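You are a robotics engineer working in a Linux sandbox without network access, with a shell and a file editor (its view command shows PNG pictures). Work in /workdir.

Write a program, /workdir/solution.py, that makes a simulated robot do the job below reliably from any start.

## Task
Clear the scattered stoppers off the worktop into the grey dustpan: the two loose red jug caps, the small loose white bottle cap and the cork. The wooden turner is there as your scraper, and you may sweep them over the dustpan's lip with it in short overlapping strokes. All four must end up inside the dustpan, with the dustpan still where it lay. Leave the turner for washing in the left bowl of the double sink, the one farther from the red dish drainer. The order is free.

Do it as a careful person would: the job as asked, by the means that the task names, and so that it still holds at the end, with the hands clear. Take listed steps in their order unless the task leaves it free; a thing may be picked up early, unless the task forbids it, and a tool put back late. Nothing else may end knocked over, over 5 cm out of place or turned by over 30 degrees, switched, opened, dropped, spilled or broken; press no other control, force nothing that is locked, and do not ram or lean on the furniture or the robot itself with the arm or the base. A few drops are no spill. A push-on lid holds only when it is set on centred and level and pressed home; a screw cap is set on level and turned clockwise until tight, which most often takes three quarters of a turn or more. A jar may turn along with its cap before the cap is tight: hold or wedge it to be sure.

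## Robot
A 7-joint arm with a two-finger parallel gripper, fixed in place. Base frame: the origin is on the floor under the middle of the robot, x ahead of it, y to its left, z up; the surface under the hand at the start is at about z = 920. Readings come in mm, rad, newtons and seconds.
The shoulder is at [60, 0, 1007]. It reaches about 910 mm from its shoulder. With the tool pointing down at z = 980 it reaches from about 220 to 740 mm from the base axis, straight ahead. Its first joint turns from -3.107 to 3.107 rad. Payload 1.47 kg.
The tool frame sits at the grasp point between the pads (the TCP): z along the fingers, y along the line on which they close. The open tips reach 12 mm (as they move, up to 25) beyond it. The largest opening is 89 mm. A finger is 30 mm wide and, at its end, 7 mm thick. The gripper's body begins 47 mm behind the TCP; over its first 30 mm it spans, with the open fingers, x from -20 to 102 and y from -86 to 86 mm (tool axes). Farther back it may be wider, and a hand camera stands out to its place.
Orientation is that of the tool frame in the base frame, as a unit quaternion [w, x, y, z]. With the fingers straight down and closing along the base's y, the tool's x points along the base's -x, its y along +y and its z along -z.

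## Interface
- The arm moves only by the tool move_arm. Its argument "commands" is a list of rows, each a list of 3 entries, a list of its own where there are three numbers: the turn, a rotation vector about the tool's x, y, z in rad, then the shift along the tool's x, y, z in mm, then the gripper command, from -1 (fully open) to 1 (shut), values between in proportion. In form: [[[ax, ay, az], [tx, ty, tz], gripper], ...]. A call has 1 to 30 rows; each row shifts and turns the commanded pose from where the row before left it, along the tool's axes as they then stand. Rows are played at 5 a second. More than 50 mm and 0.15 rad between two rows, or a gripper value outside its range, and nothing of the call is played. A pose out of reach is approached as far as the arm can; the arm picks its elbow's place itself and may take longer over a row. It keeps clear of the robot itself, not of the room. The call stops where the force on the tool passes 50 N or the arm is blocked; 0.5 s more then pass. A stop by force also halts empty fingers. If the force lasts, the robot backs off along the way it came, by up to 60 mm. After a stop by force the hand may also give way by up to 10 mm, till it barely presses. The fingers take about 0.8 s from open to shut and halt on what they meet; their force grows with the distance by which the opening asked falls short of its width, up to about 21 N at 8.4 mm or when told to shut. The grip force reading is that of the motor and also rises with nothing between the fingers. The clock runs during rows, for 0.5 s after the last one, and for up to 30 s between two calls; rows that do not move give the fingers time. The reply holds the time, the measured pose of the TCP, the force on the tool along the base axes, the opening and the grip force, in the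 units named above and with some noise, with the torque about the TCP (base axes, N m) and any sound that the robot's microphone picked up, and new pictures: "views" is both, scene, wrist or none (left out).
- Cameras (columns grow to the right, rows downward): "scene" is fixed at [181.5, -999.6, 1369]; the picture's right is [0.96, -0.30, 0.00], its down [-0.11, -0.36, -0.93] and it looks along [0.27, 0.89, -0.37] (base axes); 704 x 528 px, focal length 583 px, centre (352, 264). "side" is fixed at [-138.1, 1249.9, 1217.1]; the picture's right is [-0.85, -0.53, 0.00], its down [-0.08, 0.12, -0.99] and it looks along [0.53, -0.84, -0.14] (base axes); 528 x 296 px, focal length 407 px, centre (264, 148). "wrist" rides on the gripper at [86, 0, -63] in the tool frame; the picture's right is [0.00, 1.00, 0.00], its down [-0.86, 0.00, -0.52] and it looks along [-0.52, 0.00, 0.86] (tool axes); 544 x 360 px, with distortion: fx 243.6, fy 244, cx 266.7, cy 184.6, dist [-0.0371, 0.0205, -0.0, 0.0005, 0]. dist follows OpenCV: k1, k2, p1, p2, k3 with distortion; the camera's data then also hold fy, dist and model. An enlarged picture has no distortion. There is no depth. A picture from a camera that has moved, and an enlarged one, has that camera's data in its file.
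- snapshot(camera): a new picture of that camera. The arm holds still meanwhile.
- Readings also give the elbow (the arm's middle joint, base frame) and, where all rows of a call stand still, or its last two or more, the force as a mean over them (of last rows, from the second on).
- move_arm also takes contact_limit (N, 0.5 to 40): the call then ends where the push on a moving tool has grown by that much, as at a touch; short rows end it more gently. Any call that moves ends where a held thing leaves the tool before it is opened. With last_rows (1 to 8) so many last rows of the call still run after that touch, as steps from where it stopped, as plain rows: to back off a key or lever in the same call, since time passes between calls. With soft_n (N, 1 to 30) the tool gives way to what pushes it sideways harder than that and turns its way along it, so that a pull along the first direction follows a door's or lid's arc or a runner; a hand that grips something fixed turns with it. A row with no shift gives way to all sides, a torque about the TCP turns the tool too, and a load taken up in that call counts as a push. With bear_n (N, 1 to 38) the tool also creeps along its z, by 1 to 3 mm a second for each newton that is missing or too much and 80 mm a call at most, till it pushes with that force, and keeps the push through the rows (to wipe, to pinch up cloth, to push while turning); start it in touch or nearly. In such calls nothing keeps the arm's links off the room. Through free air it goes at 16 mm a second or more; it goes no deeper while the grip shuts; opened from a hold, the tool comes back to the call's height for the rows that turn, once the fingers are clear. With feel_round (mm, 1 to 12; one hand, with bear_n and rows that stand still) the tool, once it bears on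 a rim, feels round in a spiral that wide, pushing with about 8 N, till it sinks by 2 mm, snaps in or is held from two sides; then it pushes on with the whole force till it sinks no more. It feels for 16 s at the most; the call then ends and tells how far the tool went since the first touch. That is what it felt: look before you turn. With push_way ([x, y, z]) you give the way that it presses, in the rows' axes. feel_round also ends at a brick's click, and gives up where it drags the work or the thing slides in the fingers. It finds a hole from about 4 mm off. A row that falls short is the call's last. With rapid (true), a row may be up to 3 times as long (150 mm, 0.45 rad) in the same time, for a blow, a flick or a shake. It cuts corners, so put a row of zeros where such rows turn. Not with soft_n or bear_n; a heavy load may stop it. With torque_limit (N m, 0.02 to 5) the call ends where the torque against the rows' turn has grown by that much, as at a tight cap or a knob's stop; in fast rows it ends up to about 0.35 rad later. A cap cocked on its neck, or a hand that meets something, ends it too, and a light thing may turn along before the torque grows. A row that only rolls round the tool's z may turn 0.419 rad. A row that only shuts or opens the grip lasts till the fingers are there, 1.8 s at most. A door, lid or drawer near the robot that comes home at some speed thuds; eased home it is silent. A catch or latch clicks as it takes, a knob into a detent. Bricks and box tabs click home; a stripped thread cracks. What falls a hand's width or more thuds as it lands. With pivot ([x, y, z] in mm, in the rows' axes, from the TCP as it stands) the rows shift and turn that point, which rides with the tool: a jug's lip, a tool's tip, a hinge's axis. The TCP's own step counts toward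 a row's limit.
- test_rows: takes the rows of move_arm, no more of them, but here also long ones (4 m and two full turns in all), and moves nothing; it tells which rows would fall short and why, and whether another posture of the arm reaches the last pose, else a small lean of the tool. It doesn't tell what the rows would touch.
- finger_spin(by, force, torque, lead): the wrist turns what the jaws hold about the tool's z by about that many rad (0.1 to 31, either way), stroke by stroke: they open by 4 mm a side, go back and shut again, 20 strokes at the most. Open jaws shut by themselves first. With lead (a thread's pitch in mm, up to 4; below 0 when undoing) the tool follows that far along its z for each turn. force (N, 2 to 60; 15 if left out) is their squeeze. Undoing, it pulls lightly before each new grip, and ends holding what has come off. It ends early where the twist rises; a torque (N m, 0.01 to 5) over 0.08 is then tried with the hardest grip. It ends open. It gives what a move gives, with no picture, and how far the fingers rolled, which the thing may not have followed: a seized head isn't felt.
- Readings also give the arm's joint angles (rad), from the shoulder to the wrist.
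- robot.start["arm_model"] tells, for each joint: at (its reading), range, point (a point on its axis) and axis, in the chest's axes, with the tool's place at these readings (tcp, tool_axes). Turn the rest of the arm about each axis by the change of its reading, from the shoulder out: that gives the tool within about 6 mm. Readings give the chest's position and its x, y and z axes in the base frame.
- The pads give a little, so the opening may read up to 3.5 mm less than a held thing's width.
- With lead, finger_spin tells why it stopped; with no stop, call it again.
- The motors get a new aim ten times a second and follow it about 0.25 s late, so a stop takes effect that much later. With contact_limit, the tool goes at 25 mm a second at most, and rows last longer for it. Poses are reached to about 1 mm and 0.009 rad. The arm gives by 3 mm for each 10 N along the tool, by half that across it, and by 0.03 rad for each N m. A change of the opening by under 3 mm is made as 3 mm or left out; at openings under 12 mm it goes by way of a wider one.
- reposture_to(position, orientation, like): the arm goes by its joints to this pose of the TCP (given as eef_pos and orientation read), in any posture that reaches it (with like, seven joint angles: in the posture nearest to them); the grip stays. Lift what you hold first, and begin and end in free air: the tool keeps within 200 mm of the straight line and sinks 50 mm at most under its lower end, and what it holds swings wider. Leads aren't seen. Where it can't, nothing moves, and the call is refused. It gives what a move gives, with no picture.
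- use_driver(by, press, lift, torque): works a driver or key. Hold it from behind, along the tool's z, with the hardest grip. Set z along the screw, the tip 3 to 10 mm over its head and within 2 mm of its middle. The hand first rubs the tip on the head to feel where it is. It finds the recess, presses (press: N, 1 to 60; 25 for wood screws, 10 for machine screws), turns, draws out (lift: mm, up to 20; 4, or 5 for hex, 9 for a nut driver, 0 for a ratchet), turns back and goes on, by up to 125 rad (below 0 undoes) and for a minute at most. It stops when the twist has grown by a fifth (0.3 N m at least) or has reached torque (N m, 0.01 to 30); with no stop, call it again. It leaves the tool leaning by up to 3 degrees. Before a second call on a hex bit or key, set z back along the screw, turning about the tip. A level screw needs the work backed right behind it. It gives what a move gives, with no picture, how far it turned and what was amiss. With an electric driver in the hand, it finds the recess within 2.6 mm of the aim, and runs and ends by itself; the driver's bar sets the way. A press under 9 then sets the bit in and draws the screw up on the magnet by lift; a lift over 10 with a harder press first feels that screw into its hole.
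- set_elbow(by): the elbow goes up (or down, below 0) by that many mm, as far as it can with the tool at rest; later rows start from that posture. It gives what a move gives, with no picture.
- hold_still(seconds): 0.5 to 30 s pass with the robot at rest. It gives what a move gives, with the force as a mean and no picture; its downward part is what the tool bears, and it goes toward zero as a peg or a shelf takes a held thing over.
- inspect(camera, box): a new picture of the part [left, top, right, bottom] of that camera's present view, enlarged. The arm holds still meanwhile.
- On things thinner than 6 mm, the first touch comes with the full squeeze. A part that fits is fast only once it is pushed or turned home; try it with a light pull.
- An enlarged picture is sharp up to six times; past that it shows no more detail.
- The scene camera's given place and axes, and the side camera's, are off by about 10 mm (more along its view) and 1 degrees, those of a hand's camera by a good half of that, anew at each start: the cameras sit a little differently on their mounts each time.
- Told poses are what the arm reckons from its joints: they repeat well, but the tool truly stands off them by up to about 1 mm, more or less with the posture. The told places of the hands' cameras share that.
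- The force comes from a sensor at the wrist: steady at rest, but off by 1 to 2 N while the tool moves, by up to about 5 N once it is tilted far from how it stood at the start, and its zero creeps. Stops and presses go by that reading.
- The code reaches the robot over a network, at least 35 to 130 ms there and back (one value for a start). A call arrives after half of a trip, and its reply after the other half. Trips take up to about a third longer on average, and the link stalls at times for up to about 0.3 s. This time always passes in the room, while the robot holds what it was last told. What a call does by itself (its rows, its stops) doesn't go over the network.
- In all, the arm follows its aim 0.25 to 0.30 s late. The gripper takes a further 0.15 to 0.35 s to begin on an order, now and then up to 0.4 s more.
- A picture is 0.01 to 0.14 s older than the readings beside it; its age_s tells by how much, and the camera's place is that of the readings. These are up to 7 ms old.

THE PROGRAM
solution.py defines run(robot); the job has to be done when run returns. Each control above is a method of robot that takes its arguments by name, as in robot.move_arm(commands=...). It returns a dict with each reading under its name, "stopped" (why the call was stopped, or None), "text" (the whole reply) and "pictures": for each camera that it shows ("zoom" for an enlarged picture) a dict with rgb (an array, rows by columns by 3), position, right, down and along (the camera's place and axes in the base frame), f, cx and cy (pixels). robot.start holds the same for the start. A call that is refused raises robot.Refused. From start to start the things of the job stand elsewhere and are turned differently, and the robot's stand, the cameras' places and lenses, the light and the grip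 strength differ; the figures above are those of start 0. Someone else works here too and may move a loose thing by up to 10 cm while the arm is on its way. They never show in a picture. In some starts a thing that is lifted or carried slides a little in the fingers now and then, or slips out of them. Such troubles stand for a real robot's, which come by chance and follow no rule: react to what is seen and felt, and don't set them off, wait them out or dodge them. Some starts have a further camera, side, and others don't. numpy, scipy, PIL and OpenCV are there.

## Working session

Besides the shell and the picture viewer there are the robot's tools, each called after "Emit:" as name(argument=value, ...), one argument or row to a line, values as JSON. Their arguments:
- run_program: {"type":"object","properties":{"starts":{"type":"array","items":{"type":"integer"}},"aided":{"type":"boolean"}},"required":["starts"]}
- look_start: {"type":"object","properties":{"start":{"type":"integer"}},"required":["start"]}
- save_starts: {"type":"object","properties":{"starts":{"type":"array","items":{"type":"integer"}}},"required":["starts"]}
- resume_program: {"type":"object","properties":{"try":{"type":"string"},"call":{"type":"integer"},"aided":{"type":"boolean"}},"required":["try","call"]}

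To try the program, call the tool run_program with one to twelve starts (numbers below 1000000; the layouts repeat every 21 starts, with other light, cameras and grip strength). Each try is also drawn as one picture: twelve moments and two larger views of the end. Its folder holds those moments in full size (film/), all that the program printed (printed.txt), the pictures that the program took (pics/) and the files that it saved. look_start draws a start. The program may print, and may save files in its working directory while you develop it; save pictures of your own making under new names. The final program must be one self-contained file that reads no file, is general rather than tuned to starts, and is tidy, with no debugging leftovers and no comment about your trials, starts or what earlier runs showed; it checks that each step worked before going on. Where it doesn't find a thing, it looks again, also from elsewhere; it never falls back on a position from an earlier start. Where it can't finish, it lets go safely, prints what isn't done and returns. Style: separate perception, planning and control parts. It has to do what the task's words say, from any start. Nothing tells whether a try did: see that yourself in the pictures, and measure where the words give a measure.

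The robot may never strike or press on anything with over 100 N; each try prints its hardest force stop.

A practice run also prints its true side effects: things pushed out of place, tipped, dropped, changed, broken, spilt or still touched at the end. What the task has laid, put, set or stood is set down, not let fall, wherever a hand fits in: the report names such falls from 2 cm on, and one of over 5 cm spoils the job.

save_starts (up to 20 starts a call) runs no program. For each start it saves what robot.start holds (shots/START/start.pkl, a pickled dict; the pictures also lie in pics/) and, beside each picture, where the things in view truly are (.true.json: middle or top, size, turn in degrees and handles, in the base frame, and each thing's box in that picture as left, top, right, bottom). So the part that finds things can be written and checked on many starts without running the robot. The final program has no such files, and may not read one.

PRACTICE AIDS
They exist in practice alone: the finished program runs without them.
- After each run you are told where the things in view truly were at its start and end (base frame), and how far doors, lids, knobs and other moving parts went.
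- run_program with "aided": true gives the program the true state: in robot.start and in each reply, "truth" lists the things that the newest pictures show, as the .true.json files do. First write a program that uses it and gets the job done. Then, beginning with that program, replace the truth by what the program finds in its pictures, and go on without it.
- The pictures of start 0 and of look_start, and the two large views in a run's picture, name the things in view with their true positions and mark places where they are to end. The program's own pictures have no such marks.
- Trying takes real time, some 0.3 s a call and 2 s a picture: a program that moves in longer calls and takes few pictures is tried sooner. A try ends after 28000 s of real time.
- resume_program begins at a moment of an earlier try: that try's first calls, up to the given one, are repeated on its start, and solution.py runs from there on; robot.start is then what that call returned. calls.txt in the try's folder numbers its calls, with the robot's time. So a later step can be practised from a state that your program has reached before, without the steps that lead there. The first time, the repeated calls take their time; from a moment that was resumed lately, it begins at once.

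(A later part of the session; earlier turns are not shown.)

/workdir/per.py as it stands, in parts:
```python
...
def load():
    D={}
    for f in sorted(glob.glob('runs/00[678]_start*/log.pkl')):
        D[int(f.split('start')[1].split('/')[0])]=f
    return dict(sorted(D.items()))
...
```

```bash
cd /workdir && cat src/b_perception.py
```

```text
# ----------------------------------------------------------------------------
# Perception
# ----------------------------------------------------------------------------

def tool_frame(reading):
    w, x, y, z = reading["orientation"]
    return np.array(reading["eef_pos"], float), Rotation.from_quat([x, y, z, w]).as_matrix()


class View:
    """A picture of the hand camera, with its geometry and colour channels."""

    def __init__(self, picture, reading, mount):
        self.rgb = np.ascontiguousarray(picture["rgb"])
        self.told_place = np.array(picture["position"], float)
        self.told_axes = Rotation.from_matrix(np.column_stack(
            [picture["right"], picture["down"], picture["along"]])).as_matrix()
        self.lens = np.array([[picture["f"], 0, picture["cx"]],
                              [0, picture.get("fy", picture["f"]), picture["cy"]], [0, 0, 1.0]])
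        self.dist = np.array(picture.get("dist", np.zeros(5)), float)
        tcp, axes = tool_frame(reading)
        self.fingers = [corners(box + [[-3], [3]]) @ axes.T + tcp
                        for box in hand_boxes(reading["gripper_width"])[:3]]
        red, green, blue = cv2.split(100 * np.log(self.rgb.astype(np.float32) + 12))
        self.colour = cv2.merge([(red + green + blue) / 3, red - green, green - blue])
        self.remount(mount)
        self.mask_fingers()

    def remount(self, mount):
        """Correct the told pose by a turn (0:3) and a shift (3:6) in camera axes."""
        self.axes = self.told_axes @ Rotation.from_rotvec(mount[:3]).as_matrix()
        self.place = self.told_place + self.told_axes @ mount[3:]

    def mask_fingers(self):
        self.unhidden = np.full(self.rgb.shape[:2], 255, np.uint8)
        for finger in self.fingers:
            cv2.fillConvexPoly(self.unhidden, cv2.convexHull(self.pixels(finger).astype(np.int32)), 0)

    def pixels(self, points):
        local = (points - self.place) @ self.axes
        x, y = (np.clip(local[..., i] / np.maximum(local[..., 2], 1.0), -3, 3) for i in (0, 1))
        k1, k2, p1, p2, k3 = self.dist
        r2 = x * x + y * y
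        gain = 1 + r2 * (k1 + r2 * (k2 + r2 * k3))
        u = x * gain + 2 * p1 * x * y + p2 * (r2 + 2 * x * x)
        v = y * gain + 2 * p2 * x * y + p1 * (r2 + 2 * y * y)
        return np.stack([self.lens[0, 0] * u + self.lens[0, 2],
                         self.lens[1, 1] * v + self.lens[1, 2]], -1).astype(np.float32)

    def rays(self, pixels):
        flat = cv2.undistortPoints(np.reshape(pixels, (-1, 1, 2)), self.lens, self.dist)
        return np.c_[flat.reshape(-1, 2), np.ones(len(flat))]

    def cast(self, rays, z):
        """Where rays in camera axes meet a level plane."""
        way = rays @ self.axes.T
        return self.place[:2] + way[:, :2] * ((z - self.place[2]) / way[:, 2:])

    def sample(self, points):
        """Colours at a 2-D array of points, and which of them are in sight."""
        pixels = self.pixels(points)
        return (cv2.remap(self.colour, pixels, None, cv2.INTER_LINEAR),
                cv2.remap(self.unhidden, pixels, None, cv2.INTER_LINEAR) == 255)


def match_worktop(views):
    """Rays to the same specks of the worktop: (view, rays, view, rays) for each pair."""
    sift, matcher = cv2.SIFT_create(1200, contrastThreshold=0.015), cv2.BFMatcher()
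    found = []
    for view in views:
        keys, marks = sift.detectAndCompute(cv2.cvtColor(view.rgb, cv2.COLOR_RGB2GRAY), view.unhidden)
        if len(keys) >= 30:
            rays = view.rays([key.pt for key in keys])
            found.append((view, rays, marks, view.cast(rays, TOP).astype(np.float32)))
    pairs = []
    for (view_a, rays_a, marks_a, xy_a), (view_b, rays_b, marks_b, xy_b) in combinations(found, 2):
        near = np.hypot(*(xy_a[:, None, i] - xy_b[None, :, i] for i in (0, 1))) < 35
        best_two = matcher.knnMatch(marks_a, marks_b, 2, mask=near.astype(np.uint8))
        good = [m[0] for m in best_two if len(m) == 2 and m[0].distance < min(0.7 * m[1].distance, 250)]
        if len(good) < 12:
            continue
        a, b = np.array([(m.queryIdx, m.trainIdx) for m in good]).T
        agree = cv2.estimateAffine2D(xy_a[a], xy_b[b], ransacReprojThreshold=1.5)[1].ravel() > 0
        if agree.sum() >= 12:
            some = np.flatnonzero(agree)[::1 + agree.sum() // 60]
            pairs.append((view_a, rays_a[a[some]], view_b, rays_b[b[some]]))
    return pairs


def calibrate(views):
    """Find how the camera sits on its mount, so that the views agree on the worktop."""
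    pairs = match_worktop(views)
    usual = np.array([0.01, 0.01, 0.01, 5.0, 5.0, 5.0])

    def misfit(mount):
        for view in views:
            view.remount(mount)
        return np.concatenate([mount / usual] + [(a.cast(rays_a, TOP) - b.cast(rays_b, TOP)).ravel()
                                                 for a, rays_a, b, rays_b in pairs])

    mount = optimize.least_squares(misfit, np.zeros(6), loss="soft_l1", x_scale=usual).x
    for view in views:
        view.remount(mount)
        view.mask_fingers()
    return mount


class Grid:
    """A level raster; columns run along x and rows along y."""

    def __init__(self, low, high, step):
        self.low, self.step = np.array(low, float), step
        self.xy = np.dstack(np.meshgrid(*(np.arange(a, b, step) for a, b in zip(low, high))))

    def look(self, view, z):
        return view.sample(np.dstack([self.xy, np.full(self.xy.shape[:2], z)]))

    def disc(self, radius):
        size = 2 * int(round(radius / self.step)) + 1
        return cv2.getStructuringElement(cv2.MORPH_ELLIPSE, (size, size))

    def fill(self, polygon):
        mask = np.zeros(self.xy.shape[:2], np.uint8)
        cells = np.round((polygon[:, :2] - self.low) / self.step).astype(np.int32)
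        return cv2.fillPoly(mask, [cells], 1) > 0

    def grown(self, mask, by):
        change = cv2.dilate if by > 0 else cv2.erode
        return change(mask.astype(np.uint8), self.disc(abs(by))) > 0


def outline_score(thing, views):
    """Mean contrast (-1 to 1) across the thing's outline, over the views that show it."""
    top, foot, normal, colour = thing.shape.outline.transpose(1, 0, 2)
    top, foot, normal = thing.world(top), thing.world(foot), normal @ thing.axes().T
    offsets = thing.shape.blur * np.array([0.6, 1.3, 2.4, -0.6, -1.3, -2.4])[:, None, None]
    total, seen = 0.0, 0
    for view in views:
        facing = ((view.place - top) * normal).sum(1, keepdims=True) > 0
        values, ok = view.sample(np.where(facing, foot, top) + offsets * normal)
        ok = ok.all(0)
        if ok.mean() > 0.3:
            values = (values * colour).sum(2)[:, ok]
            total += np.tanh(values[3:] - values[:3]).mean(0).sum()
            seen += ok.sum()
    return total / max(seen, 0.75 * len(top))


def refine(thing, views):
    """Move the thing to where its outline fits the views best."""
    reach = np.abs(thing.shape.outline[:, 0]).max()
    count = 2 if thing.shape.is_round else 3
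    views = [view for view in views if outline_score(thing, [view]) != 0]

    def moved(by):
        return Thing(thing.shape, thing.xy + by[:2], thing.yaw + by[2:].sum() / reach, z=thing.z)

    fit = optimize.minimize(
        lambda by: -outline_score(moved(by), views), np.zeros(count), method="Nelder-Mead",
        options={"initial_simplex": 2 * thing.shape.blur * np.eye(count + 1, count, -1),
                 "xatol": 0.3, "fatol": 0.01})
    best = moved(fit.x)
    best.score = -fit.fun
    return best


def edge_votes(shape, views, grid, z):
    """For each cell, how well a flat outline there fits the colour edges, and at which yaw."""
    colour = shape.outline[0, 3]
    outline = shape.outline[(shape.outline[:, 3] == colour).all(1)]
    total, seen = 0.0, 0.0
    for view in views:
        values, ok = grid.look(view, z)
        ok = grid.grown(ok, -2 * shape.blur)
        smooth = cv2.GaussianBlur(values @ colour.astype(np.float32), (0, 0), shape.blur / grid.step)
        slope = np.array(np.gradient(smooth, grid.step / (3 * shape.blur)))[::-1]
        total, seen = total + ok * slope / np.sqrt(1 + (slope ** 2).sum(0)), seen + ok
    field = (total / np.maximum(seen, 1)).astype(np.float32)
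    half = int(np.linalg.norm(outline[:, 0, :2], axis=1).max() / grid.step) + 2
    best, best_yaw = np.full(field.shape[1:], -np.inf), np.zeros(field.shape[1:])
    for yaw in np.radians(np.arange(-180, 180, 4)):
        axes = Thing(shape, np.zeros(2), yaw).axes()
        columns, rows = np.round(outline[:, 0] @ axes.T / grid.step + half).astype(int).T[:2]
        votes = 0.0
        for part, inward in zip(field, -(outline[:, 2] @ axes.T).T):
            kernel = np.zeros((2 * half + 1, 2 * half + 1), np.float32)
            np.add.at(kernel, (rows, columns), inward)
            votes = votes + cv2.filter2D(part, -1, kernel, borderType=cv2.BORDER_CONSTANT)
        best_yaw[votes > best] = yaw
        best = np.maximum(best, votes)
    return best, best_yaw


def spot_votes(shape, views, grid, z):
    """For each cell, how much a spot of the stopper's size and colour stands out there."""
    radius = shape.width / 2 / grid.step
    ring = np.round((1.3 * radius + 4 / grid.step) * shape.outline[::3, 2, :2]).astype(int)
    total, seen = 0.0, 0.0
    for view in views:
        values, ok = grid.look(view, z)
        ok = grid.grown(ok, -shape.width / 2)
        spot = cv2.GaussianBlur(values @ shape.outline[0, 3].astype(np.float32), (0, 0), 0.35 * radius)
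        around = np.sort([np.roll(spot, shift, (0, 1)) for shift in ring], axis=0)[-2]
        total, seen = total + ok * np.tanh(np.maximum(spot - around, 0) / 2), seen + ok
    return total / np.maximum(seen, 1.0), np.zeros(grid.xy.shape[:2])


def has_own_colour(thing, views):
    """Whether the middle of the thing has the tint of its kind in a view that shows it."""
    middle = thing.world(thing.shape.outline[:, 0] * (0.4, 0.4, 0.0) + (0, 0, thing.shape.level))[None]
    for values, ok in (view.sample(middle) for view in views):
        if ok.mean() > 0.5 and thing.shape.tint(*np.median(values[ok], axis=0)):
            return True
    return False


def find(shape, views, grid, allowed, z=TOP, tries=6):
    """Things of that shape which the views show on the grid, the best first."""
    votes, yaws = (spot_votes if shape.is_round else edge_votes)(shape, views, grid, z + shape.level)
    peaks = (votes == ndimage.maximum_filter(votes, int(24 / grid.step))) & (votes > 0.2 * votes.max())
    guesses = (Thing(shape, xy, yaw, vote, z) for xy, yaw, vote in sorted(
        zip(grid.xy[peaks], yaws[peaks], votes[peaks]), key=lambda peak: -peak[2]))
    likely = (guess for guess in guesses if allowed(guess) and has_own_colour(guess, views))
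    things = []
    for thing in sorted((refine(guess, views) for guess in islice(likely, tries)), key=lambda t: -t.score):
        if thing.score >= shape.min_score and all(distance(thing, other) > 25 for other in things):
            things.append(thing)
    return things


def distance(a, b):
    return float(np.linalg.norm(a.xy - b.xy))


def find_bowl(views):
    """The left bowl, as seen from the front of the worktop."""
    def faces_robot(bowl):
        return bowl.local((0, 0))[0] < -250

    return next(iter(find(BOWL, views, Grid(*WORKSPACE, 6.0), faces_robot)), None)


def find_front(views, bowl):
    """The bowl's x of the worktop's front edge, where it gets dark toward the robot."""
    x, y = np.meshgrid(np.arange(bowl.local((0, 0))[0] + 100, -200, 2.0), np.arange(-300, 900, 10.0))
    points = bowl.world(np.dstack([x, y, np.zeros_like(x)]))
    rise = 0.0
    for view in views:
        values, ok = view.sample(points)
        step = np.tanh((values[:, 4:, 0] - values[:, :-4, 0]) / 50)
        rise = rise + (step * (ok[:, 4:] & ok[:, :-4])).sum(0)
    return x[0, 2 + np.argmax(rise)]


class Worktop:
    """Where the worktop is bare; whatever else stands on it is taken to be tall."""

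    def __init__(self, views, bowl):
        self.bowl, self.front = bowl, find_front(views, bowl)
        self.grid = grid = Grid(*WORKSPACE, 2.5)
        grains, seen, marble, glaring = [], 0, False, True
        for view in views:
            values, ok = grid.look(view, TOP)
            light, red, yellow = cv2.split(cv2.GaussianBlur(values, (0, 0), 1.0))
            ok = grid.grown(ok, -6)
            grain = np.clip(light - cv2.GaussianBlur(light, (0, 0), 2.4), -2, 2) * ok
            grains.append((grain, cv2.GaussianBlur(grain ** 2, (0, 0), 4) + 0.02, ok))
            seen = seen + ok
            marble = marble | ok & (light > 410) & (yellow > -5) & (np.abs(yellow - 1.6 * red - 5) < 14)
            glaring = glaring & (~ok | (light > 525))
        agree = False
        for (a, power_a, ok_a), (b, power_b, ok_b) in combinations(grains, 2):
            likeness = cv2.GaussianBlur(a * b, (0, 0), 4) / np.sqrt(power_a * power_b)
            agree = agree | (ok_a & ok_b & (likeness > 0.6))
        self.depth = bowl.local(grid.xy)[..., 0] - self.front
        self.sink = grid.fill(bowl.world(SINK_RIM + (0, 0, 0))) | grid.fill(bowl.world(BOWL_RIM - (0, 400, 0)))
        self.bare = marble & (agree | glaring | (seen < 2)) & (self.depth > 0) & ~self.sink

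    def carries(self, thing):
        """Whether the thing lies amid bare worktop."""
        column, row = np.round((thing.xy - self.grid.low) / self.grid.step).astype(int)
        half = int(45 / self.grid.step)
        around = self.bare[max(row - half, 0):row + half, max(column - half, 0):column + half]
        return around.size > 0 and around.mean() > 0.25 and self.bowl.local(thing.xy)[0] > self.front

    def blocked(self, things):
        """Cells of the worktop that are neither bare nor taken by one of the things."""
        grid = self.grid
        known = grid.grown(self.sink, 20) | (self.depth < 30)
        for thing in things:
            hull = cv2.convexHull(thing.world(thing.shape.solid)[:, :2].astype(np.float32))[:, 0]
            known |= grid.grown(grid.fill(hull), 10 + thing.shape.solid[:, 2].max())
        return grid.grown(grid.grown(~self.bare & ~known, -15), 15)
```

```bash
cd /workdir && cat kin.py && echo ------- && cat per.py && echo ------- && cat ev1.py && echo ------ && cat solution.py
```

```text
import numpy as np, pickle, time
from scipy.spatial.transform import Rotation as Rot
UP=np.array([0,0,1.])
def rot(heading, lean, roll=0.):
    c,s=np.cos(heading),np.sin(heading)
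    out=np.array([c,s,0.])
    z=np.sin(lean)*out-np.cos(lean)*UP
    x=np.cos(lean)*out+np.sin(lean)*UP
    return np.column_stack([x,np.cross(z,x),z])@Rot.from_rotvec([0,0,roll]).as_matrix()
def quat(R):
    q=Rot.from_matrix(R).as_quat(); return [float(q[3]),*map(float,q[:3])]
def mat(q): return Rot.from_quat([*q[1:],q[0]]).as_matrix()
def rows(p0,R0,p1,R1,g,step=40,turn=.12):
    rv=Rot.from_matrix(R0.T@R1).as_rotvec()
    n=max(1,int(np.ceil(max(np.linalg.norm(p1-p0)/step,np.linalg.norm(rv)/turn))))
    out=[]
    for i in range(n):
        R=R0@Rot.from_rotvec(rv*i/n).as_matrix()
        out.append([(rv/n).tolist(),(R.T@(p1-p0)/n).tolist(),g])
    return out
class Kin:
    def __init__(s,start):
        m=start['arm_model']; C=np.array(start['chest axes']).T; c=np.array(start['chest position'])
        s.at=np.array(m['at']); s.range=np.array(m['range'])
        s.pts=np.array(m['point'])@C.T+c; ax=np.array(m['axis'])@C.T; s.ax=ax/np.linalg.norm(ax,axis=1)[:,None]
        s.tcp=C@m['tcp']+c; s.R=Rot.from_matrix(C@np.array(m['tool_axes']).T).as_matrix()
    def fk(s,q):
        R=np.eye(3); t=np.zeros(3); P=[];A=[]
        for Ri,p,a in zip(Rot.from_rotvec(s.ax*(q-s.at)[:,None]).as_matrix(),s.pts,s.ax):
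            P.append(R@p+t); A.append(R@a)
            t=t+R@(p-Ri@p); R=R@Ri
        return R@s.tcp+t,R@s.R,np.array(P),np.array(A)
    def ik(s,p,R,seed=None):
        h=np.arctan2(p[1],p[0]-60)
        if seed is None:
            g=np.arctan2(R[1,1],R[0,1])+np.pi/2
            lean=np.arccos(-R[2,2])
            seed=[h,0.2,0,1.4,0,1.2-lean,(h-g+np.pi)%(2*np.pi)-np.pi]
        q=np.array(seed,float); free=[0,1,3,4,5,6]
        for i in range(60):
            p1,R1,P,A=s.fk(q)
            e=np.r_[(p-p1)/300,Rot.from_matrix(R@R1.T).as_rotvec()]
            if np.abs(e).max()<1e-3: return q
            J=np.vstack([np.cross(A,p1-P).T/300,A.T])[:,free]
            d=J.T@np.linalg.solve(J@J.T+1e-3*np.eye(6),e)
            q[free]+=d*min(1,.4/np.abs(d).max())
        return None
def pose(h,rad,z,lean,roll=0):
    h=np.radians(h)
    return np.array([60+rad*np.cos(h),rad*np.sin(h),z]),rot(h,np.radians(lean),np.radians(roll))
-------
import numpy as np, cv2, pickle, glob, time
from scipy.spatial.transform import Rotation as Rot
from scipy.optimize import least_squares
from scipy import ndimage
TOP=920.
class View:
    def __init__(s,pic,mount=np.zeros(6)):
        s.rgb=np.ascontiguousarray(pic['rgb'])
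        s.told_p=np.array(pic['position'],float)
        s.told_R=Rot.from_matrix(np.column_stack([pic['right'],pic['down'],pic['along']])).as_matrix()
        s.K=np.array([[pic['f'],0,pic['cx']],[0,pic.get('fy',pic['f']),pic['cy']],[0,0,1.]])
        s.dist=np.array(pic.get('dist',np.zeros(5)),float)
        s.set_mount(mount)
    def set_mount(s,m):
        s.R=s.told_R@Rot.from_rotvec(m[:3]).as_matrix(); s.p=s.told_p+s.told_R@m[3:6]
    def project(s,P):
        c=(np.asarray(P,float)-s.p)@s.R
        z=np.maximum(c[...,2],1e-3)
        x,y=np.clip(c[...,0]/z,-3,3),np.clip(c[...,1]/z,-3,3)
        k1,k2,p1,p2,k3=s.dist; r2=x*x+y*y; g=1+r2*(k1+r2*(k2+r2*k3))
        return np.stack([s.K[0,0]*(x*g+2*p1*x*y+p2*(r2+2*x*x))+s.K[0,2], s.K[1,1]*(y*g+p1*(r2+2*y*y)+2*p2*x*y)+s.K[1,2]],-1)
    def normal(s,uv):
        n=cv2.undistortPoints(np.asarray(uv,float).reshape(-1,1,2),s.K,s.dist).reshape(-1,2)
        return np.c_[n,np.ones(len(n))]
    def cast(s,n,z):
        d=n@s.R.T
        return s.p+d*((z-s.p[2])/d[:,2])[:,None]
    def hit(s,uv,z): return s.cast(s.normal(uv),z)
def load():
    D={}
    for f in sorted(glob.glob('runs/00[678]_start*/log.pkl')):
        D[int(f.split('start')[1].split('/')[0])]=f
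    return dict(sorted(D.items()))
def get(f):
    L=pickle.load(open(f,'rb'))
    V={k:View(r['pictures']['wrist']) for k,r in L.items() if k!='T'}
    return V,L['T']
def clear_mask(shape):
    m=np.full(shape[:2],255,np.uint8)
    cv2.fillPoly(m,[np.array([[138,250],[166,250],[180,295],[160,360],[66,360],[100,305]]),np.array([[362,250],[392,250],[428,300],[470,360],[372,360],[350,295]])],0)
    return m
def calibrate(views,free_top=False):
    sift=cv2.SIFT_create(1500,contrastThreshold=0.015)
    F=[]
    for v in views:
        g=cv2.cvtColor(v.rgb,cv2.COLOR_RGB2GRAY)
        k,d=sift.detectAndCompute(g,clear_mask(g.shape))
        n=v.normal([x.pt for x in k]); F.append((n,d,v.cast(n,TOP)[:,:2]))
    pairs=[]
    bf=cv2.BFMatcher()
    for i in range(len(views)):
        for j in range(i):
            near=(np.linalg.norm(F[i][2][:,None]-F[j][2][None],axis=2)<30).astype(np.uint8)
            if near.any(1).sum()<30: continue
            m=[x[0] for x in bf.knnMatch(F[i][1],F[j][1],2,mask=near) if len(x)==2 and x[0].distance<min(.7*x[1].distance,250)]
            if len(m)<12: continue
            a=np.array([x.queryIdx for x in m]); b=np.array([x.trainIdx for x in m])
            _,ok=cv2.estimateAffine2D(F[i][2][a],F[j][2][b],ransacReprojThreshold=1.5)
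            ok=ok.ravel()>0
            if ok.sum()>=12: pairs.append((i,j,F[i][0][a[ok]][:60],F[j][0][b[ok]][:60]))
    def res(x):
        for v in views: v.set_mount(x)
        r=[(views[i].cast(a,TOP+x[6])-views[j].cast(b,TOP+x[6]))[:,:2].ravel() for i,j,a,b in pairs]
        return np.concatenate(r+[x[:3]/.01,x[3:6]/5,x[6:]/(5 if free_top else .01)])
    o=least_squares(res,np.zeros(7),loss='soft_l1',x_scale=[.01]*3+[5]*4)
    r=res(o.x)
    return o.x,len(pairs),len(r)//2,np.median(np.abs(r))
def ortho(v,x0,y0,w,h,res,z):
    X,Y=np.meshgrid(x0+res*np.arange(w),y0-res*np.arange(h))
    uv=v.project(np.dstack([X,Y,np.full_like(X,z)])).astype(np.float32)
    im=cv2.remap(v.rgb,uv,None,cv2.INTER_LINEAR)
    ok=cv2.remap(clear_mask(v.rgb.shape),uv,None,cv2.INTER_LINEAR)>250
    return im,ok
def getc(s):
    V,T=get(load()[s]); m=pickle.load(open('mounts.pkl','rb'))[s]
    for v in V.values(): v.set_mount(m)
    return V,T
def survey(V): return [v for k,v in V.items() if k[0]=='s' and k not in('sink','s110')]
-------
import sys,pickle,time
exec(open('src/a_shapes.py').read()+open('src/b_perception.py').read())
import per
np.set_printoptions(precision=1,suppress=True,linewidth=200)
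M=pickle.load(open('mounts.pkl','rb'))
def views(s):
    L=pickle.load(open(per.load()[s],'rb'))
    return {k:View(r['pictures']['wrist'],r.get('pose',r),M[s][:6]) for k,r in L.items() if k!='T'},L['T']
def truth(T):
    G={RED_CAP:[],WHITE_CAP:[],CORK:[]}
    for k,o in T.items():
        c=np.array(o.get('centre',o.get('top'))[:2]); y=np.radians(o.get('yaw',0))
        if k.startswith('lid45'): G[RED_CAP].append(Thing(RED_CAP,c))
        if k.startswith('lid32'): G[WHITE_CAP].append(Thing(WHITE_CAP,c))
        if k=='bottle cork': G[CORK].append(Thing(CORK,c))
        if k=='dustpan': G[DUSTPAN]=[Thing(DUSTPAN,c,y)]
        if k=='wooden turner': G[TURNER]=[Thing(TURNER,c,y+np.pi/2)]
        if k=='left sink bowl': G[BOWL]=[Thing(BOWL,c,y+np.pi/2)]
    return G
def report(F,G):
    hit=[];false=[]
    for f in F:
        g=min(G,key=lambda g:distance(f,g)); dy=np.degrees((f.yaw-g.yaw+np.pi)%(2*np.pi)-np.pi)
        if distance(f,g)<25 and abs(dy)<15: hit.append('%.2f/%.0f'%(f.score,distance(f,g))+('' if f.shape.is_round else '/%.0fd'%dy))
        else: false.append(f.score)
    return '%-10s F%.2f'%(' '.join(hit[:len(G)]) or 'MISS',max(false,default=0))

def mosaic(S,grid,z=920):
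    import warnings; warnings.simplefilter('ignore')
    A=[]
    for v in S:
        px=v.pixels(np.dstack([grid.xy,np.full(grid.xy.shape[:2],z)])); ok=cv2.remap(v.unhidden,px,None,1)==255
        A.append(np.where(ok[...,None],cv2.remap(v.rgb,px,None,1).astype(np.float32),np.nan))
    return np.nan_to_num(np.nanmedian(A,0))[:,:,::-1]
def study(s,S,G):
    t=time.time(); out=[]
    bowl=find_bowl(S); W=Worktop(S,bowl); things=[]
    out.append('bowl '+report([bowl],G[BOWL])+' %.0f'%W.front)
    for sh in (RED_CAP,WHITE_CAP,CORK,TURNER,DUSTPAN):
        F=find(sh,S,Grid(*WORKSPACE,2.5 if sh.is_round else 4),W.carries if sh is not DUSTPAN else lambda t:True)
        out.append(sh.name[:4]+' '+report(F,G[sh])); things+=F[:len(G[sh])]
    B=W.blocked(things)
    print('%2d'%s,' | '.join(out),'%.0fs'%(time.time()-t))
    m=mosaic(S,W.grid); m[B]=m[B]*.6+[0,0,100]
    m=cv2.resize(m.astype(np.uint8)[::-1],None,fx=.55,fy=.55,interpolation=cv2.INTER_AREA)
    cv2.putText(m,str(s),(5,20),0,.7,(0,255,255),2)
    return m
if __name__=='__main__':
  from mont import mont
  for sh in (RED_CAP,WHITE_CAP,CORK,TURNER,DUSTPAN,BOWL): sh.min_score=0
  ims=[]
  for s in per.load():
    V,T=views(s); ims.append(study(s,per.survey(V),truth(T)))
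  cv2.imwrite('v/a.png',mont(ims,5))
------
import numpy as np, pickle, time
from scipy.spatial.transform import Rotation as Rot
UP=np.array([0,0,1.])
def rot(heading, lean, roll=0.):
    c,s=np.cos(heading),np.sin(heading)
    out=np.array([c,s,0.])
    z=np.sin(lean)*out-np.cos(lean)*UP
    x=np.cos(lean)*out+np.sin(lean)*UP
    return np.column_stack([x,np.cross(z,x),z])@Rot.from_rotvec([0,0,roll]).as_matrix()
def quat(R):
    q=Rot.from_matrix(R).as_quat(); return [float(q[3]),*map(float,q[:3])]
def mat(q): return Rot.from_quat([*q[1:],q[0]]).as_matrix()
def rows(p0,R0,p1,R1,g,step=40,turn=.12):
    rv=Rot.from_matrix(R0.T@R1).as_rotvec()
    n=max(1,int(np.ceil(max(np.linalg.norm(p1-p0)/step,np.linalg.norm(rv)/turn))))
    out=[]
    for i in range(n):
        R=R0@Rot.from_rotvec(rv*i/n).as_matrix()
        out.append([(rv/n).tolist(),(R.T@(p1-p0)/n).tolist(),g])
    return out
class Kin:
    def __init__(s,start):
        m=start['arm_model']; C=np.array(start['chest axes']).T; c=np.array(start['chest position'])
        s.at=np.array(m['at']); s.range=np.array(m['range'])
        s.pts=np.array(m['point'])@C.T+c; ax=np.array(m['axis'])@C.T; s.ax=ax/np.linalg.norm(ax,axis=1)[:,None]
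        s.tcp=C@m['tcp']+c; s.R=Rot.from_matrix(C@np.array(m['tool_axes']).T).as_matrix()
    def fk(s,q):
        R=np.eye(3); t=np.zeros(3); P=[];A=[]
        for Ri,p,a in zip(Rot.from_rotvec(s.ax*(q-s.at)[:,None]).as_matrix(),s.pts,s.ax):
            P.append(R@p+t); A.append(R@a)
            t=t+R@(p-Ri@p); R=R@Ri
        return R@s.tcp+t,R@s.R,np.array(P),np.array(A)
    def ik(s,p,R,seed=None):
        h=np.arctan2(p[1],p[0]-60)
        if seed is None:
            g=np.arctan2(R[1,1],R[0,1])+np.pi/2
            lean=np.arccos(-R[2,2])
            seed=[h,0.2,0,1.4,0,1.2-lean,(h-g+np.pi)%(2*np.pi)-np.pi]
        q=np.array(seed,float); free=[0,1,3,4,5,6]
        for i in range(60):
            p1,R1,P,A=s.fk(q)
            e=np.r_[(p-p1)/300,Rot.from_matrix(R@R1.T).as_rotvec()]
            if np.abs(e).max()<1e-3: return q
            J=np.vstack([np.cross(A,p1-P).T/300,A.T])[:,free]
            d=J.T@np.linalg.solve(J@J.T+1e-3*np.eye(6),e)
            q[free]+=d*min(1,.4/np.abs(d).max())
        return None
def pose(h,rad,z,lean,roll=0):
    h=np.radians(h)
    return np.array([60+rad*np.cos(h),rad*np.sin(h),z]),rot(h,np.radians(lean),np.radians(roll))
def run(robot):
    import sys; sys.stdout=open("out.txt","w",buffering=1)
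    np.set_printoptions(precision=3,suppress=True,linewidth=150)
    log={'start':robot.start}
    r=robot.start; K=Kin(r)
    def swing(p,R):
        nonlocal r
        q0=np.array(r['joint angles']); q1=K.ik(p,R)
        n=int(np.ceil(np.abs(q1-q0).max()/1.2))
        for i in range(1,n+1):
            q=q0+(q1-q0)*i/n
            a,b=K.fk(q)[:2]
            r=robot.reposture_to(position=a.tolist(),orientation=quat(b),like=q.tolist())
    def go(p,R,g=-1,step=40,**k):
        nonlocal r
        r=robot.move_arm(commands=rows(np.array(r['eef_pos']),mat(r['orientation']),p,R,g,step),**k)
        print('rows',r['t'],np.array(r['eef_pos']),r['force'],r['gripper_width'],r['grasp_force'],r['stopped'])
    def zoom(name,cam,P,half):
        c=robot.start['pictures'][cam]; d=np.array(P)-c['position']; z=d@c['along']
        u=c['cx']+c['f']*(d@c['right'])/z; v=c['cy']+c['f']*(d@c['down'])/z; h=half*c['f']/z
        x=robot.inspect(camera=cam,box=[int(u-h),int(v-h),int(u+h),int(v+h)]); x['pose']=r; log[name]=x
    c=robot.start['pictures']['scene']['position']
    P=np.array([480,0,1000.]); a=np.arctan2(*(P-c)[1::-1])
    swing(*pose(0,480,1250,30))
    go(P+[0,0,100],rot(0,0)); go(P,rot(a-np.pi/2,0)); zoom('h1','scene',P+[0,0,110],140)
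    go(P,rot(a,0)); zoom('h2','scene',P+[0,0,110],140)
    go(P,rot(a,0),g=0);go(P,rot(a,0),g=0); zoom('h3','scene',P+[0,0,110],140)
    P=np.array([540,30,1000.])
    for g in (-1,-.5,0,.3,.6,1):
        go(P*[1,1,0]+[0,0,955],rot(0,0),g=g); go(P*[1,1,0]+[0,0,955],rot(0,0),g=g)
        go(P*[1,1,0]+[0,0,925],rot(0,0),g=g,step=2,contact_limit=4)
        x=robot.hold_still(seconds=.5); print('  still',x['eef_pos'],x['force'])
        if g==0: print(r['text'])
    go(P,rot(0,0)); go(*pose(0,480,1200,30))
    swing(*pose(58,480,1200,30))
    for i,a in enumerate([(58,600,1120,35),(48,600,1120,35,-20),(68,600,1120,35,20),(58,720,1120,35),(58,480,1060,45)]):
        go(*pose(*a),views='wrist'); log['p%d'%i]=r
    go(*pose(58,480,1200,30))
    swing(*pose(-33,480,1200,30))
    for i,a in enumerate([(-33,560,1150,35),(-33,650,1050,30),(-42,620,1100,30),(-24,600,1100,30),(-10,480,1120,20)]):
        go(*pose(*a),views='wrist'); log['k%d'%i]=r
    pickle.dump(log,open('log.pkl','wb'))
```

View /workdir/start0/pics/000_scene.png

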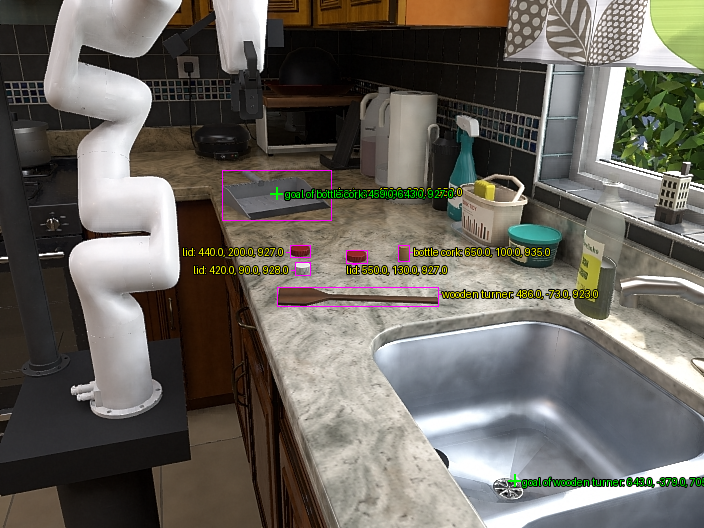

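```bash
cd /workdir && ls shots shots/0 shots/0/pics runs | head -80; cat summ.py; cat mont.py; python3 - <<'E'
import json,glob
f=glob.glob('shots/0/pics/*scene.true.json')[0]
T=json.load(open(f))
print(type(T), len(T))
print(json.dumps(T)[:3000])
E
```

```text
runs:
003_start0
004_start0
005_start0
006_start0
007_start1
007_start10
007_start2
007_start3
007_start4
007_start5
007_start6
007_start7
007_start8
007_start9
008_start11
008_start12
008_start13
008_start14
008_start15
008_start16
008_start17
008_start18
008_start19
008_start20
009_start0

shots:
0
1
10
11
12
13
14
15
16
17
18
19
2
20
21
22
3
4
42
5
6
7
8
9

shots/0:
pics
start.pkl

shots/0/pics:
000_scene.json
000_scene.png
000_scene.true.json
000_side.json
000_side.png
000_side.true.json
000_wrist.json
000_wrist.png
000_wrist.true.json
import json,pickle,sys,glob
import numpy as np
for s in sorted(int(x.split('/')[-1]) for x in glob.glob('shots/*')):
    d=pickle.load(open(f'shots/{s}/start.pkl','rb'))
    T={}
    print('==',s,d['eef_pos'],d['orientation'],d['chest_position'] if 'chest_position' in d else '',list(d['pictures']), d['pictures']['scene']['position'], d['pictures']['scene']['along'], d['pictures']['scene']['f'],d['pictures']['wrist']['f'])
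    print('   ',[l for l in d['text'].split('\n') if 'joint' in l or 'chest p' in l])
    seen=set()
    for c in d['pictures']:
        t=json.load(open(f'shots/{s}/pics/000_{c}.true.json'))['things']
        for o in t:
            key=(o['name'],tuple(o.get('centre',o.get('top'))))
            if key in seen: continue
            seen.add(key)
            print('    ',o['name'],o.get('centre',o.get('top')),o.get('size'),o.get('yaw'),o.get('tilt'),o.get('handles',''))
import pickle,sys,cv2,numpy as np
def mont(ims,cols,w=None):
    h0,w0=ims[0].shape[:2]
    if w: ims=[cv2.resize(i,(w,int(h0*w/w0)),interpolation=cv2.INTER_AREA) for i in ims]
    while len(ims)%cols: ims.append(np.zeros_like(ims[0]))
    return np.vstack([np.hstack(ims[i:i+cols]) for i in range(0,len(ims),cols)])
if __name__=='__main__':
    cam=sys.argv[1]; out=sys.argv[2]; cols=int(sys.argv[3]); ss=sys.argv[4:]
    ims=[]
    for s in ss:
        d=pickle.load(open(f'shots/{s}/start.pkl','rb'))
        im=d['pictures'][cam]['rgb'][:,:,::-1].copy()
        cv2.putText(im,s,(5,25),0,0.9,(0,255,255),2)
        ims.append(im)
    cv2.imwrite(out,mont(ims,cols))
<class 'dict'> 2
{"time_s": 0.0, "things": [{"name": "lid", "centre": [440.0, 200.0, 927.0], "size": [45.0, 44.0, 14.0], "yaw": -90.0, "tilt": 0, "foot_top_z": [920.0, 934.0], "box": [290, 245, 310, 257]}, {"name": "dustpan", "centre": [450.0, 680.0, 952.0], "size": [343.0, 245.0, 64.0], "yaw": -76.0, "tilt": 0, "foot_top_z": [920.0, 984.0], "handles": [[420.0, 795.0, 969.0]], "box": [222, 170, 331, 220]}, {"name": "lid", "centre": [550.0, 130.0, 927.0], "size": [45.0, 44.0, 14.0], "yaw": -90.0, "tilt": 0, "foot_top_z": [920.0, 934.0], "box": [346, 250, 367, 263]}, {"name": "lid", "centre": [420.0, 90.0, 928.0], "size": [32.0, 32.0, 16.0], "yaw": -90.0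, "tilt": 0, "foot_top_z": [920.0, 936.0], "box": [295, 262, 310, 275]}, {"name": "bottle cork", "centre": [650.0, 100.0, 935.0], "size": [24.0, 24.0, 30.0], "yaw": -175.0, "tilt": 0, "foot_top_z": [920.0, 950.0], "box": [398, 245, 409, 261]}, {"name": "wooden turner", "centre": [486.0, -73.0, 923.0], "size": [68.0, 297.0, 7.0], "yaw": 69.0, "tilt": 0, "foot_top_z": [920.0, 927.0], "box": [277, 287, 438, 306]}, {"name": "left sink bowl", "top": [643.0, -379.0, 705.0], "size": [305.0, 323.0], "yaw": -90.0}]}
```

```bash
cd /workdir && cat > lay.py <<'E'
import json,glob,pickle,numpy as np
def layout(s):
    T={}
    fs=glob.glob(f'shots/{s}/pics/*.true.json')
    for f in fs:
        for o in json.load(open(f))['things']:
            c=o.get('centre',o.get('top'))
            T[(o['name'],tuple(c))]=o
    return list(T.values())
if __name__=='__main__':
  for s in range(21):
    L=layout(s); out=[]
    for o in sorted(L,key=lambda o:(o['name'],o['size'][0])):
        c=o.get('centre',o.get('top'))
        n={'lid':'r' if o['size'][0]>40 else 'w','bottle cork':'c','dustpan':'PAN','wooden turner':'T','left sink bowl':'B'}.get(o['name'],o['name'])
        out.append('%s(%d,%d%s)'%(n,c[0],c[1],'' if n in 'rwc' else ',%d'%o['yaw']))
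    print(s,' '.join(out))
E
python3 lay.py; python3 - <<'E'
import pickle
d=pickle.load(open('/workdir/shots/0/start.pkl','rb'))
print(d['arm_model'])
for s in range(21):
    d=pickle.load(open(f'/workdir/shots/{s}/start.pkl','rb'))
    print(s,d['eef_pos'],d['orientation'],d['joint angles'],list(d['pictures']))
E
```

```text
0 c(650,100) PAN(450,680,-76) B(643,-379,-90) w(420,90) r(440,200) r(550,130) T(486,-73,69)
1 c(66,466) PAN(15,728,30) B(687,222,-45) w(198,396) r(134,488) r(261,516) T(498,448,114)
2 c(549,62) PAN(517,556,152) B(642,-379,-90) w(420,90) r(440,200) r(550,130) T(529,-64,-116)
3 c(497,-184) PAN(775,156,-147) B(257,-651,-135) w(431,-163) r(523,-99) r(552,-226) T(538,-398,-38)
4 c(491,246) PAN(476,460,-25) B(592,-379,-90) w(370,90) r(390,200) r(500,130) T(531,-76,-70)
{'at': [-1.65736, -0.60441, 0.53634, 1.48178, 0.35797, 2.16456, 2.14623], 'range': [[-3.05433, 3.05433], [-2.02458, 2.05949], [-3.05433, 3.05433], [-0.05236, 3.15905], [-3.05433, 3.05433], [-1.65806, 3.10669], [-3.05433, 3.05433]], 'point': [[60.0, 0.0, 0.0], [60.0, 0.0, 0.0], [74.4, 165.9, 241.1], [97.9, 126.6, 266.7], [253.0, -62.8, 518.6], [253.0, -62.8, 518.6], [294.3, -126.6, 421.6]], 'axis': [[0.0, 0.0, 1.0], [0.9963, -0.0864, 0.0], [0.0491, 0.5661, 0.8229], [0.8927, 0.3447, -0.2904], [0.4506, -0.6955, 0.5597], [0.8392, 0.5438, 0.0], [0.0001, -0.0001, -1.0]], 'slides': [False, False, False, False, False, False, False], 'tcp': [294.3, -126.6, 271.8], 'tool_axes': [[-1.0, 0.0006, -0.0001], [0.0006, 1.0, -0.0001], [0.0001, -0.0001, -1.0]]}
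0 [294.3, -126.6, 1278.9] [0.0, 0.0, 1.0, 0.0] [-1.658, -0.604, 0.536, 1.482, 0.358, 2.164, 2.147] ['scene', 'wrist', 'side']
1 [161.6, 381.7, 1228.4] [0.0, -0.001, 1.0, 0.0] [1.279, -0.136, 0.026, 1.421, 0.003, 1.857, -1.836] ['scene', 'wrist', 'side']
2 [313.3, 66.4, 1299.4] [0.0, -0.001, 1.0, 0.0] [1.223, -0.496, -0.482, 1.382, -0.274, 2.19, -2.512] ['scene', 'wrist', 'side']
3 [360.7, -152.3, 1244.0] [0.0, 0.0, 1.0, 0.0] [-0.67, -0.3, 0.143, 1.522, 0.045, 1.916, 2.623] ['scene', 'wrist', 'side']
4 [315.2, -58.3, 1303.7] [0.001, 0.002, 1.0, 0.0] [-1.634, -0.616, 0.588, 1.33, 0.442, 2.292, 2.314] ['scene', 'wrist', 'side']
5 [219.2, 407.3, 1204.1] [0.0, -0.001, 1.0, 0.0] [1.187, -0.03, 0.01, 1.382, 0.0, 1.787, -1.944] ['scene', 'wrist', 'side']
6 [306.1, 94.7, 1288.7] [0.0, 0.0, 1.0, 0.0] [1.452, -0.557, -0.515, 1.435, -0.323, 2.176, -2.327] ['scene', 'wrist', 'side']
7 [51.2, 316.2, 1285.8] [0.0, 0.0, 1.0, 0.0] [1.566, -0.264, 0.024, 1.346, 0.007, 2.059, -1.55] ['scene', 'wrist', 'side']
8 [314.2, -62.8, 1268.5] [0.0, 0.0, 1.0, 0.0] [-1.599, -0.717, 0.555, 1.531, 0.443, 2.199, 2.251] ['scene', 'wrist', 'side']
9 [277.1, 276.4, 1226.7] [0.0, 0.001, 1.0, 0.0] [0.899, -0.283, 0.005, 1.569, 0.002, 1.855, -2.236] ['scene', 'wrist', 'side']
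10 [375.4, 270.4, 1200.4] [0.0, 0.0, 1.0, 0.001] [0.731, -0.115, -0.021, 1.489, -0.002, 1.766, -2.431] ['scene', 'wrist', 'side']
11 [189.3, -342.3, 1213.8] [0.001, 0.003, 1.0, 0.0] [-1.218, -0.26, 0.007, 1.59, 0.002, 1.81, 1.936] ['scene', 'wrist', 'side']
12 [339.7, -180.5, 1251.6] [0.0, -0.001, 1.0, 0.0] [-0.585, -0.295, 0.009, 1.496, 0.002, 1.939, 2.564] ['scene', 'wrist', 'side']
13 [99.0, 379.0, 1246.1] [0.0, -0.001, 1.0, -0.001] [1.391, -0.148, 0.065, 1.375, 0.01, 1.916, -1.684] ['scene', 'wrist', 'side']
14 [-47.7, 455.3, 1174.3] [0.0, -0.001, 1.0, 0.0] [1.737, 0.035, 0.068, 1.4, -0.002, 1.705, -1.339] ['scene', 'wrist', 'side']
15 [312.9, 69.1, 1258.7] [-0.001, -0.001, 1.0, 0.001] [1.365, -0.654, -0.503, 1.597, -0.347, 2.108, -2.372] ['scene', 'wrist', 'side']
16 [92.1, 363.8, 1263.8] [0.0, 0.0, 1.0, 0.0] [1.461, -0.161, 0.017, 1.326, 0.003, 1.976, -1.663] ['scene', 'wrist', 'side']
17 [319.0, -28.3, 1283.8] [0.001, 0.001, 1.0, -0.001] [1.81, -0.901, -0.517, 1.388, -0.675, 2.471, -2.229] ['scene', 'wrist', 'side']
18 [277.7, 159.5, 1302.2] [0.0, 0.0, 1.0, -0.001] [0.956, -0.367, -0.188, 1.36, -0.08, 2.143, -2.405] ['scene', 'wrist', 'side']
19 [295.9, 122.6, 1228.7] [0.001, 0.0, 1.0, 0.0] [1.58, -0.723, -0.508, 1.735, -0.37, 2.037, -2.129] ['scene', 'wrist', 'side']
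20 [187.3, -319.7, 1237.6] [-0.002, 0.0, 1.0, 0.001] [-1.187, -0.284, -0.002, 1.534, -0.003, 1.894, 1.953] ['scene', 'wrist', 'side']Traceback (most recent call last):
  File "/workdir/lay.py", line 13, in <module>
    for o in sorted(L,key=lambda o:(o['name'],o['size'][0])):
             ~~~~~~^^^^^^^^^^^^^^^^^^^^^^^^^^^^^^^^^^^^^^^^^
  File "/workdir/lay.py", line 13, in <lambda>
    for o in sorted(L,key=lambda o:(o['name'],o['size'][0])):
                                              ~^^^^^^^^
KeyError: 'size'
```

```bash
cd /workdir && cat > lay.py <<'E'
import json,glob,pickle,numpy as np
def layout(s):
    T={}
    fs=glob.glob(f'shots/{s}/pics/*.true.json')
    for f in fs:
        for o in json.load(open(f))['things']:
            c=o.get('centre',o.get('top'))
            if 'size' not in o: continue
            T[(o['name'],tuple(c))]=o
    return list(T.values())
if __name__=='__main__':
  for s in range(21):
    L=layout(s); out=[]
    for o in sorted(L,key=lambda o:(o['name'],o['size'][0])):
        c=o.get('centre',o.get('top'))
        n={'lid':'r' if o['size'][0]>40 else 'w','bottle cork':'c','dustpan':'PAN','wooden turner':'T','left sink bowl':'B'}.get(o['name'],o['name'])
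        out.append('%s(%d,%d%s)'%(n,c[0],c[1],'' if n in 'rwc' else ',%d'%o['yaw']))
    print(s,' '.join(out))
E
python3 lay.py; grep -h -o '"name": "[^"]*"' shots/*/pics/*.true.json | sort | uniq -c; ls runs/007_start6 runs/007_start8; tail -5 runs/007_start6/printed.txt
```

```text
0 c(650,100) PAN(450,680,-76) B(643,-379,-90) w(420,90) r(440,200) r(550,130) T(486,-73,69)
1 c(66,466) PAN(15,728,30) B(687,222,-45) w(198,396) r(134,488) r(261,516) T(498,448,114)
2 c(549,62) PAN(517,556,152) B(642,-379,-90) w(420,90) r(440,200) r(550,130) T(529,-64,-116)
3 c(497,-184) PAN(775,156,-147) B(257,-651,-135) w(431,-163) r(523,-99) r(552,-226) T(538,-398,-38)
4 c(491,246) PAN(476,460,-25) B(592,-379,-90) w(370,90) r(390,200) r(500,130) T(531,-76,-70)
5 c(402,557) PAN(27,718,141) B(722,187,-45) w(233,361) r(170,453) r(297,481) T(460,375,-54)
6 c(389,656) PAN(89,770,-44) B(722,187,-45) w(233,361) r(170,453) r(297,481) T(254,218,41)
7 c(105,491) PAN(12,728,-104) B(722,187,-45) w(233,361) r(170,453) r(297,481) T(541,448,134)
8 c(695,430) PAN(466,490,-178) B(643,-379,-90) w(420,90) r(440,200) r(550,130) T(694,-69,164)
9 c(678,72) PAN(339,559,90) w(370,140) r(390,250) r(500,180) T(389,55,-95)
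10 c(702,395) PAN(424,518,91) B(642,-379,-90) w(420,90) r(440,200) r(550,130) T(608,-105,-129)
11 c(680,-351) PAN(834,126,53) B(257,-651,-135) w(431,-163) r(523,-99) r(552,-226) T(396,-429,-152)
12 c(681,320) dish liquid bottle(683,-58,-172) PAN(450,533,124) B(593,-329,-90) w(370,140) r(390,250) r(500,180) T(391,-29,-97)
13 c(413,546) PAN(-29,705,-46) B(722,187,-45) w(233,361) r(170,453) r(297,481) T(423,275,-50)
14 c(221,568) PAN(96,688,39) B(722,187,-45) w(233,361) r(170,453) r(297,481) T(439,316,127)
15 c(239,603) PAN(-13,765,36) B(722,187,-45) w(233,361) r(170,453) r(297,481) T(479,433,-128)
16 c(266,405) PAN(13,683,-98) B(722,187,-45) w(233,361) r(170,453) r(297,481) T(516,375,-76)
17 c(740,-267) PAN(801,157,164) B(328,-581,-135) w(502,-92) r(594,-28) r(622,-156) T(402,-219,-97)
18 c(668,378) PAN(440,506,-122) B(592,-329,-90) w(370,140) r(390,250) r(500,180) T(443,-50,-64)
19 c(662,275) PAN(465,643,-79) B(642,-329,-90) w(420,140) r(440,250) r(550,180) T(491,-24,-120)
20 c(530,-168) PAN(780,76,119) B(257,-651,-135) w(431,-163) r(523,-99) r(552,-226) T(312,-325,-131)
     72 "name": "bottle cork"
      3 "name": "cutlery cupboard right drawer"
      3 "name": "dish liquid bottle"
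     72 "name": "dustpan"
     69 "name": "left sink bowl"
    216 "name": "lid"
     72 "name": "wooden turner"
runs/007_start6:
calls.txt
film
film.png
out.txt
pics
printed.txt
solution.py

runs/007_start8:
calls.txt
film
film.png
out.txt
pics
printed.txt
solution.py
    return self._answer()
           ~~~~~~~~~~~~^^
Refused: it found no way there; nothing moved
```

```bash
cd /workdir && grep -l "cutlery" shots/*/pics/*.true.json; python3 - <<'E'
import json,glob
for f in glob.glob('/workdir/shots/*/pics/*scene.true.json'):
    for o in json.load(open(f))['things']:
        if 'cutl' in o['name'] or 'dish' in o['name']: print(f,o)
E
python3 mont.py scene v/a.png 3 5 6 8 9 11 12; python3 -c "
import cv2
im=cv2.imread('/workdir/v/a.png'); cv2.imwrite('/workdir/v/a.png',cv2.resize(im,None,fx=.75,fy=.75,interpolation=cv2.INTER_AREA))"
```

```text
shots/5/pics/000_scene.true.json
shots/5/pics/000_side.true.json
shots/5/pics/000_wrist.true.json
/workdir/shots/5/pics/000_scene.true.json {'name': 'cutlery cupboard right drawer', 'centre': [235.0, 499.0, 765.0], 'handles': [[77.0, 340.0, 784.0]], 'moves': 'slides', 'axis': [-0.71, -0.71, 0.0], 'now': 0.0, 'shut_open': [0.0, 420.0]}
/workdir/shots/12/pics/000_scene.true.json {'name': 'dish liquid bottle', 'centre': [683.0, -58.0, 1044.0], 'size': [92.0, 53.0, 248.0], 'yaw': -172.0, 'tilt': 0, 'foot_top_z': [920.0, 1168.0], 'box': [382, 324, 431, 394]}
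```

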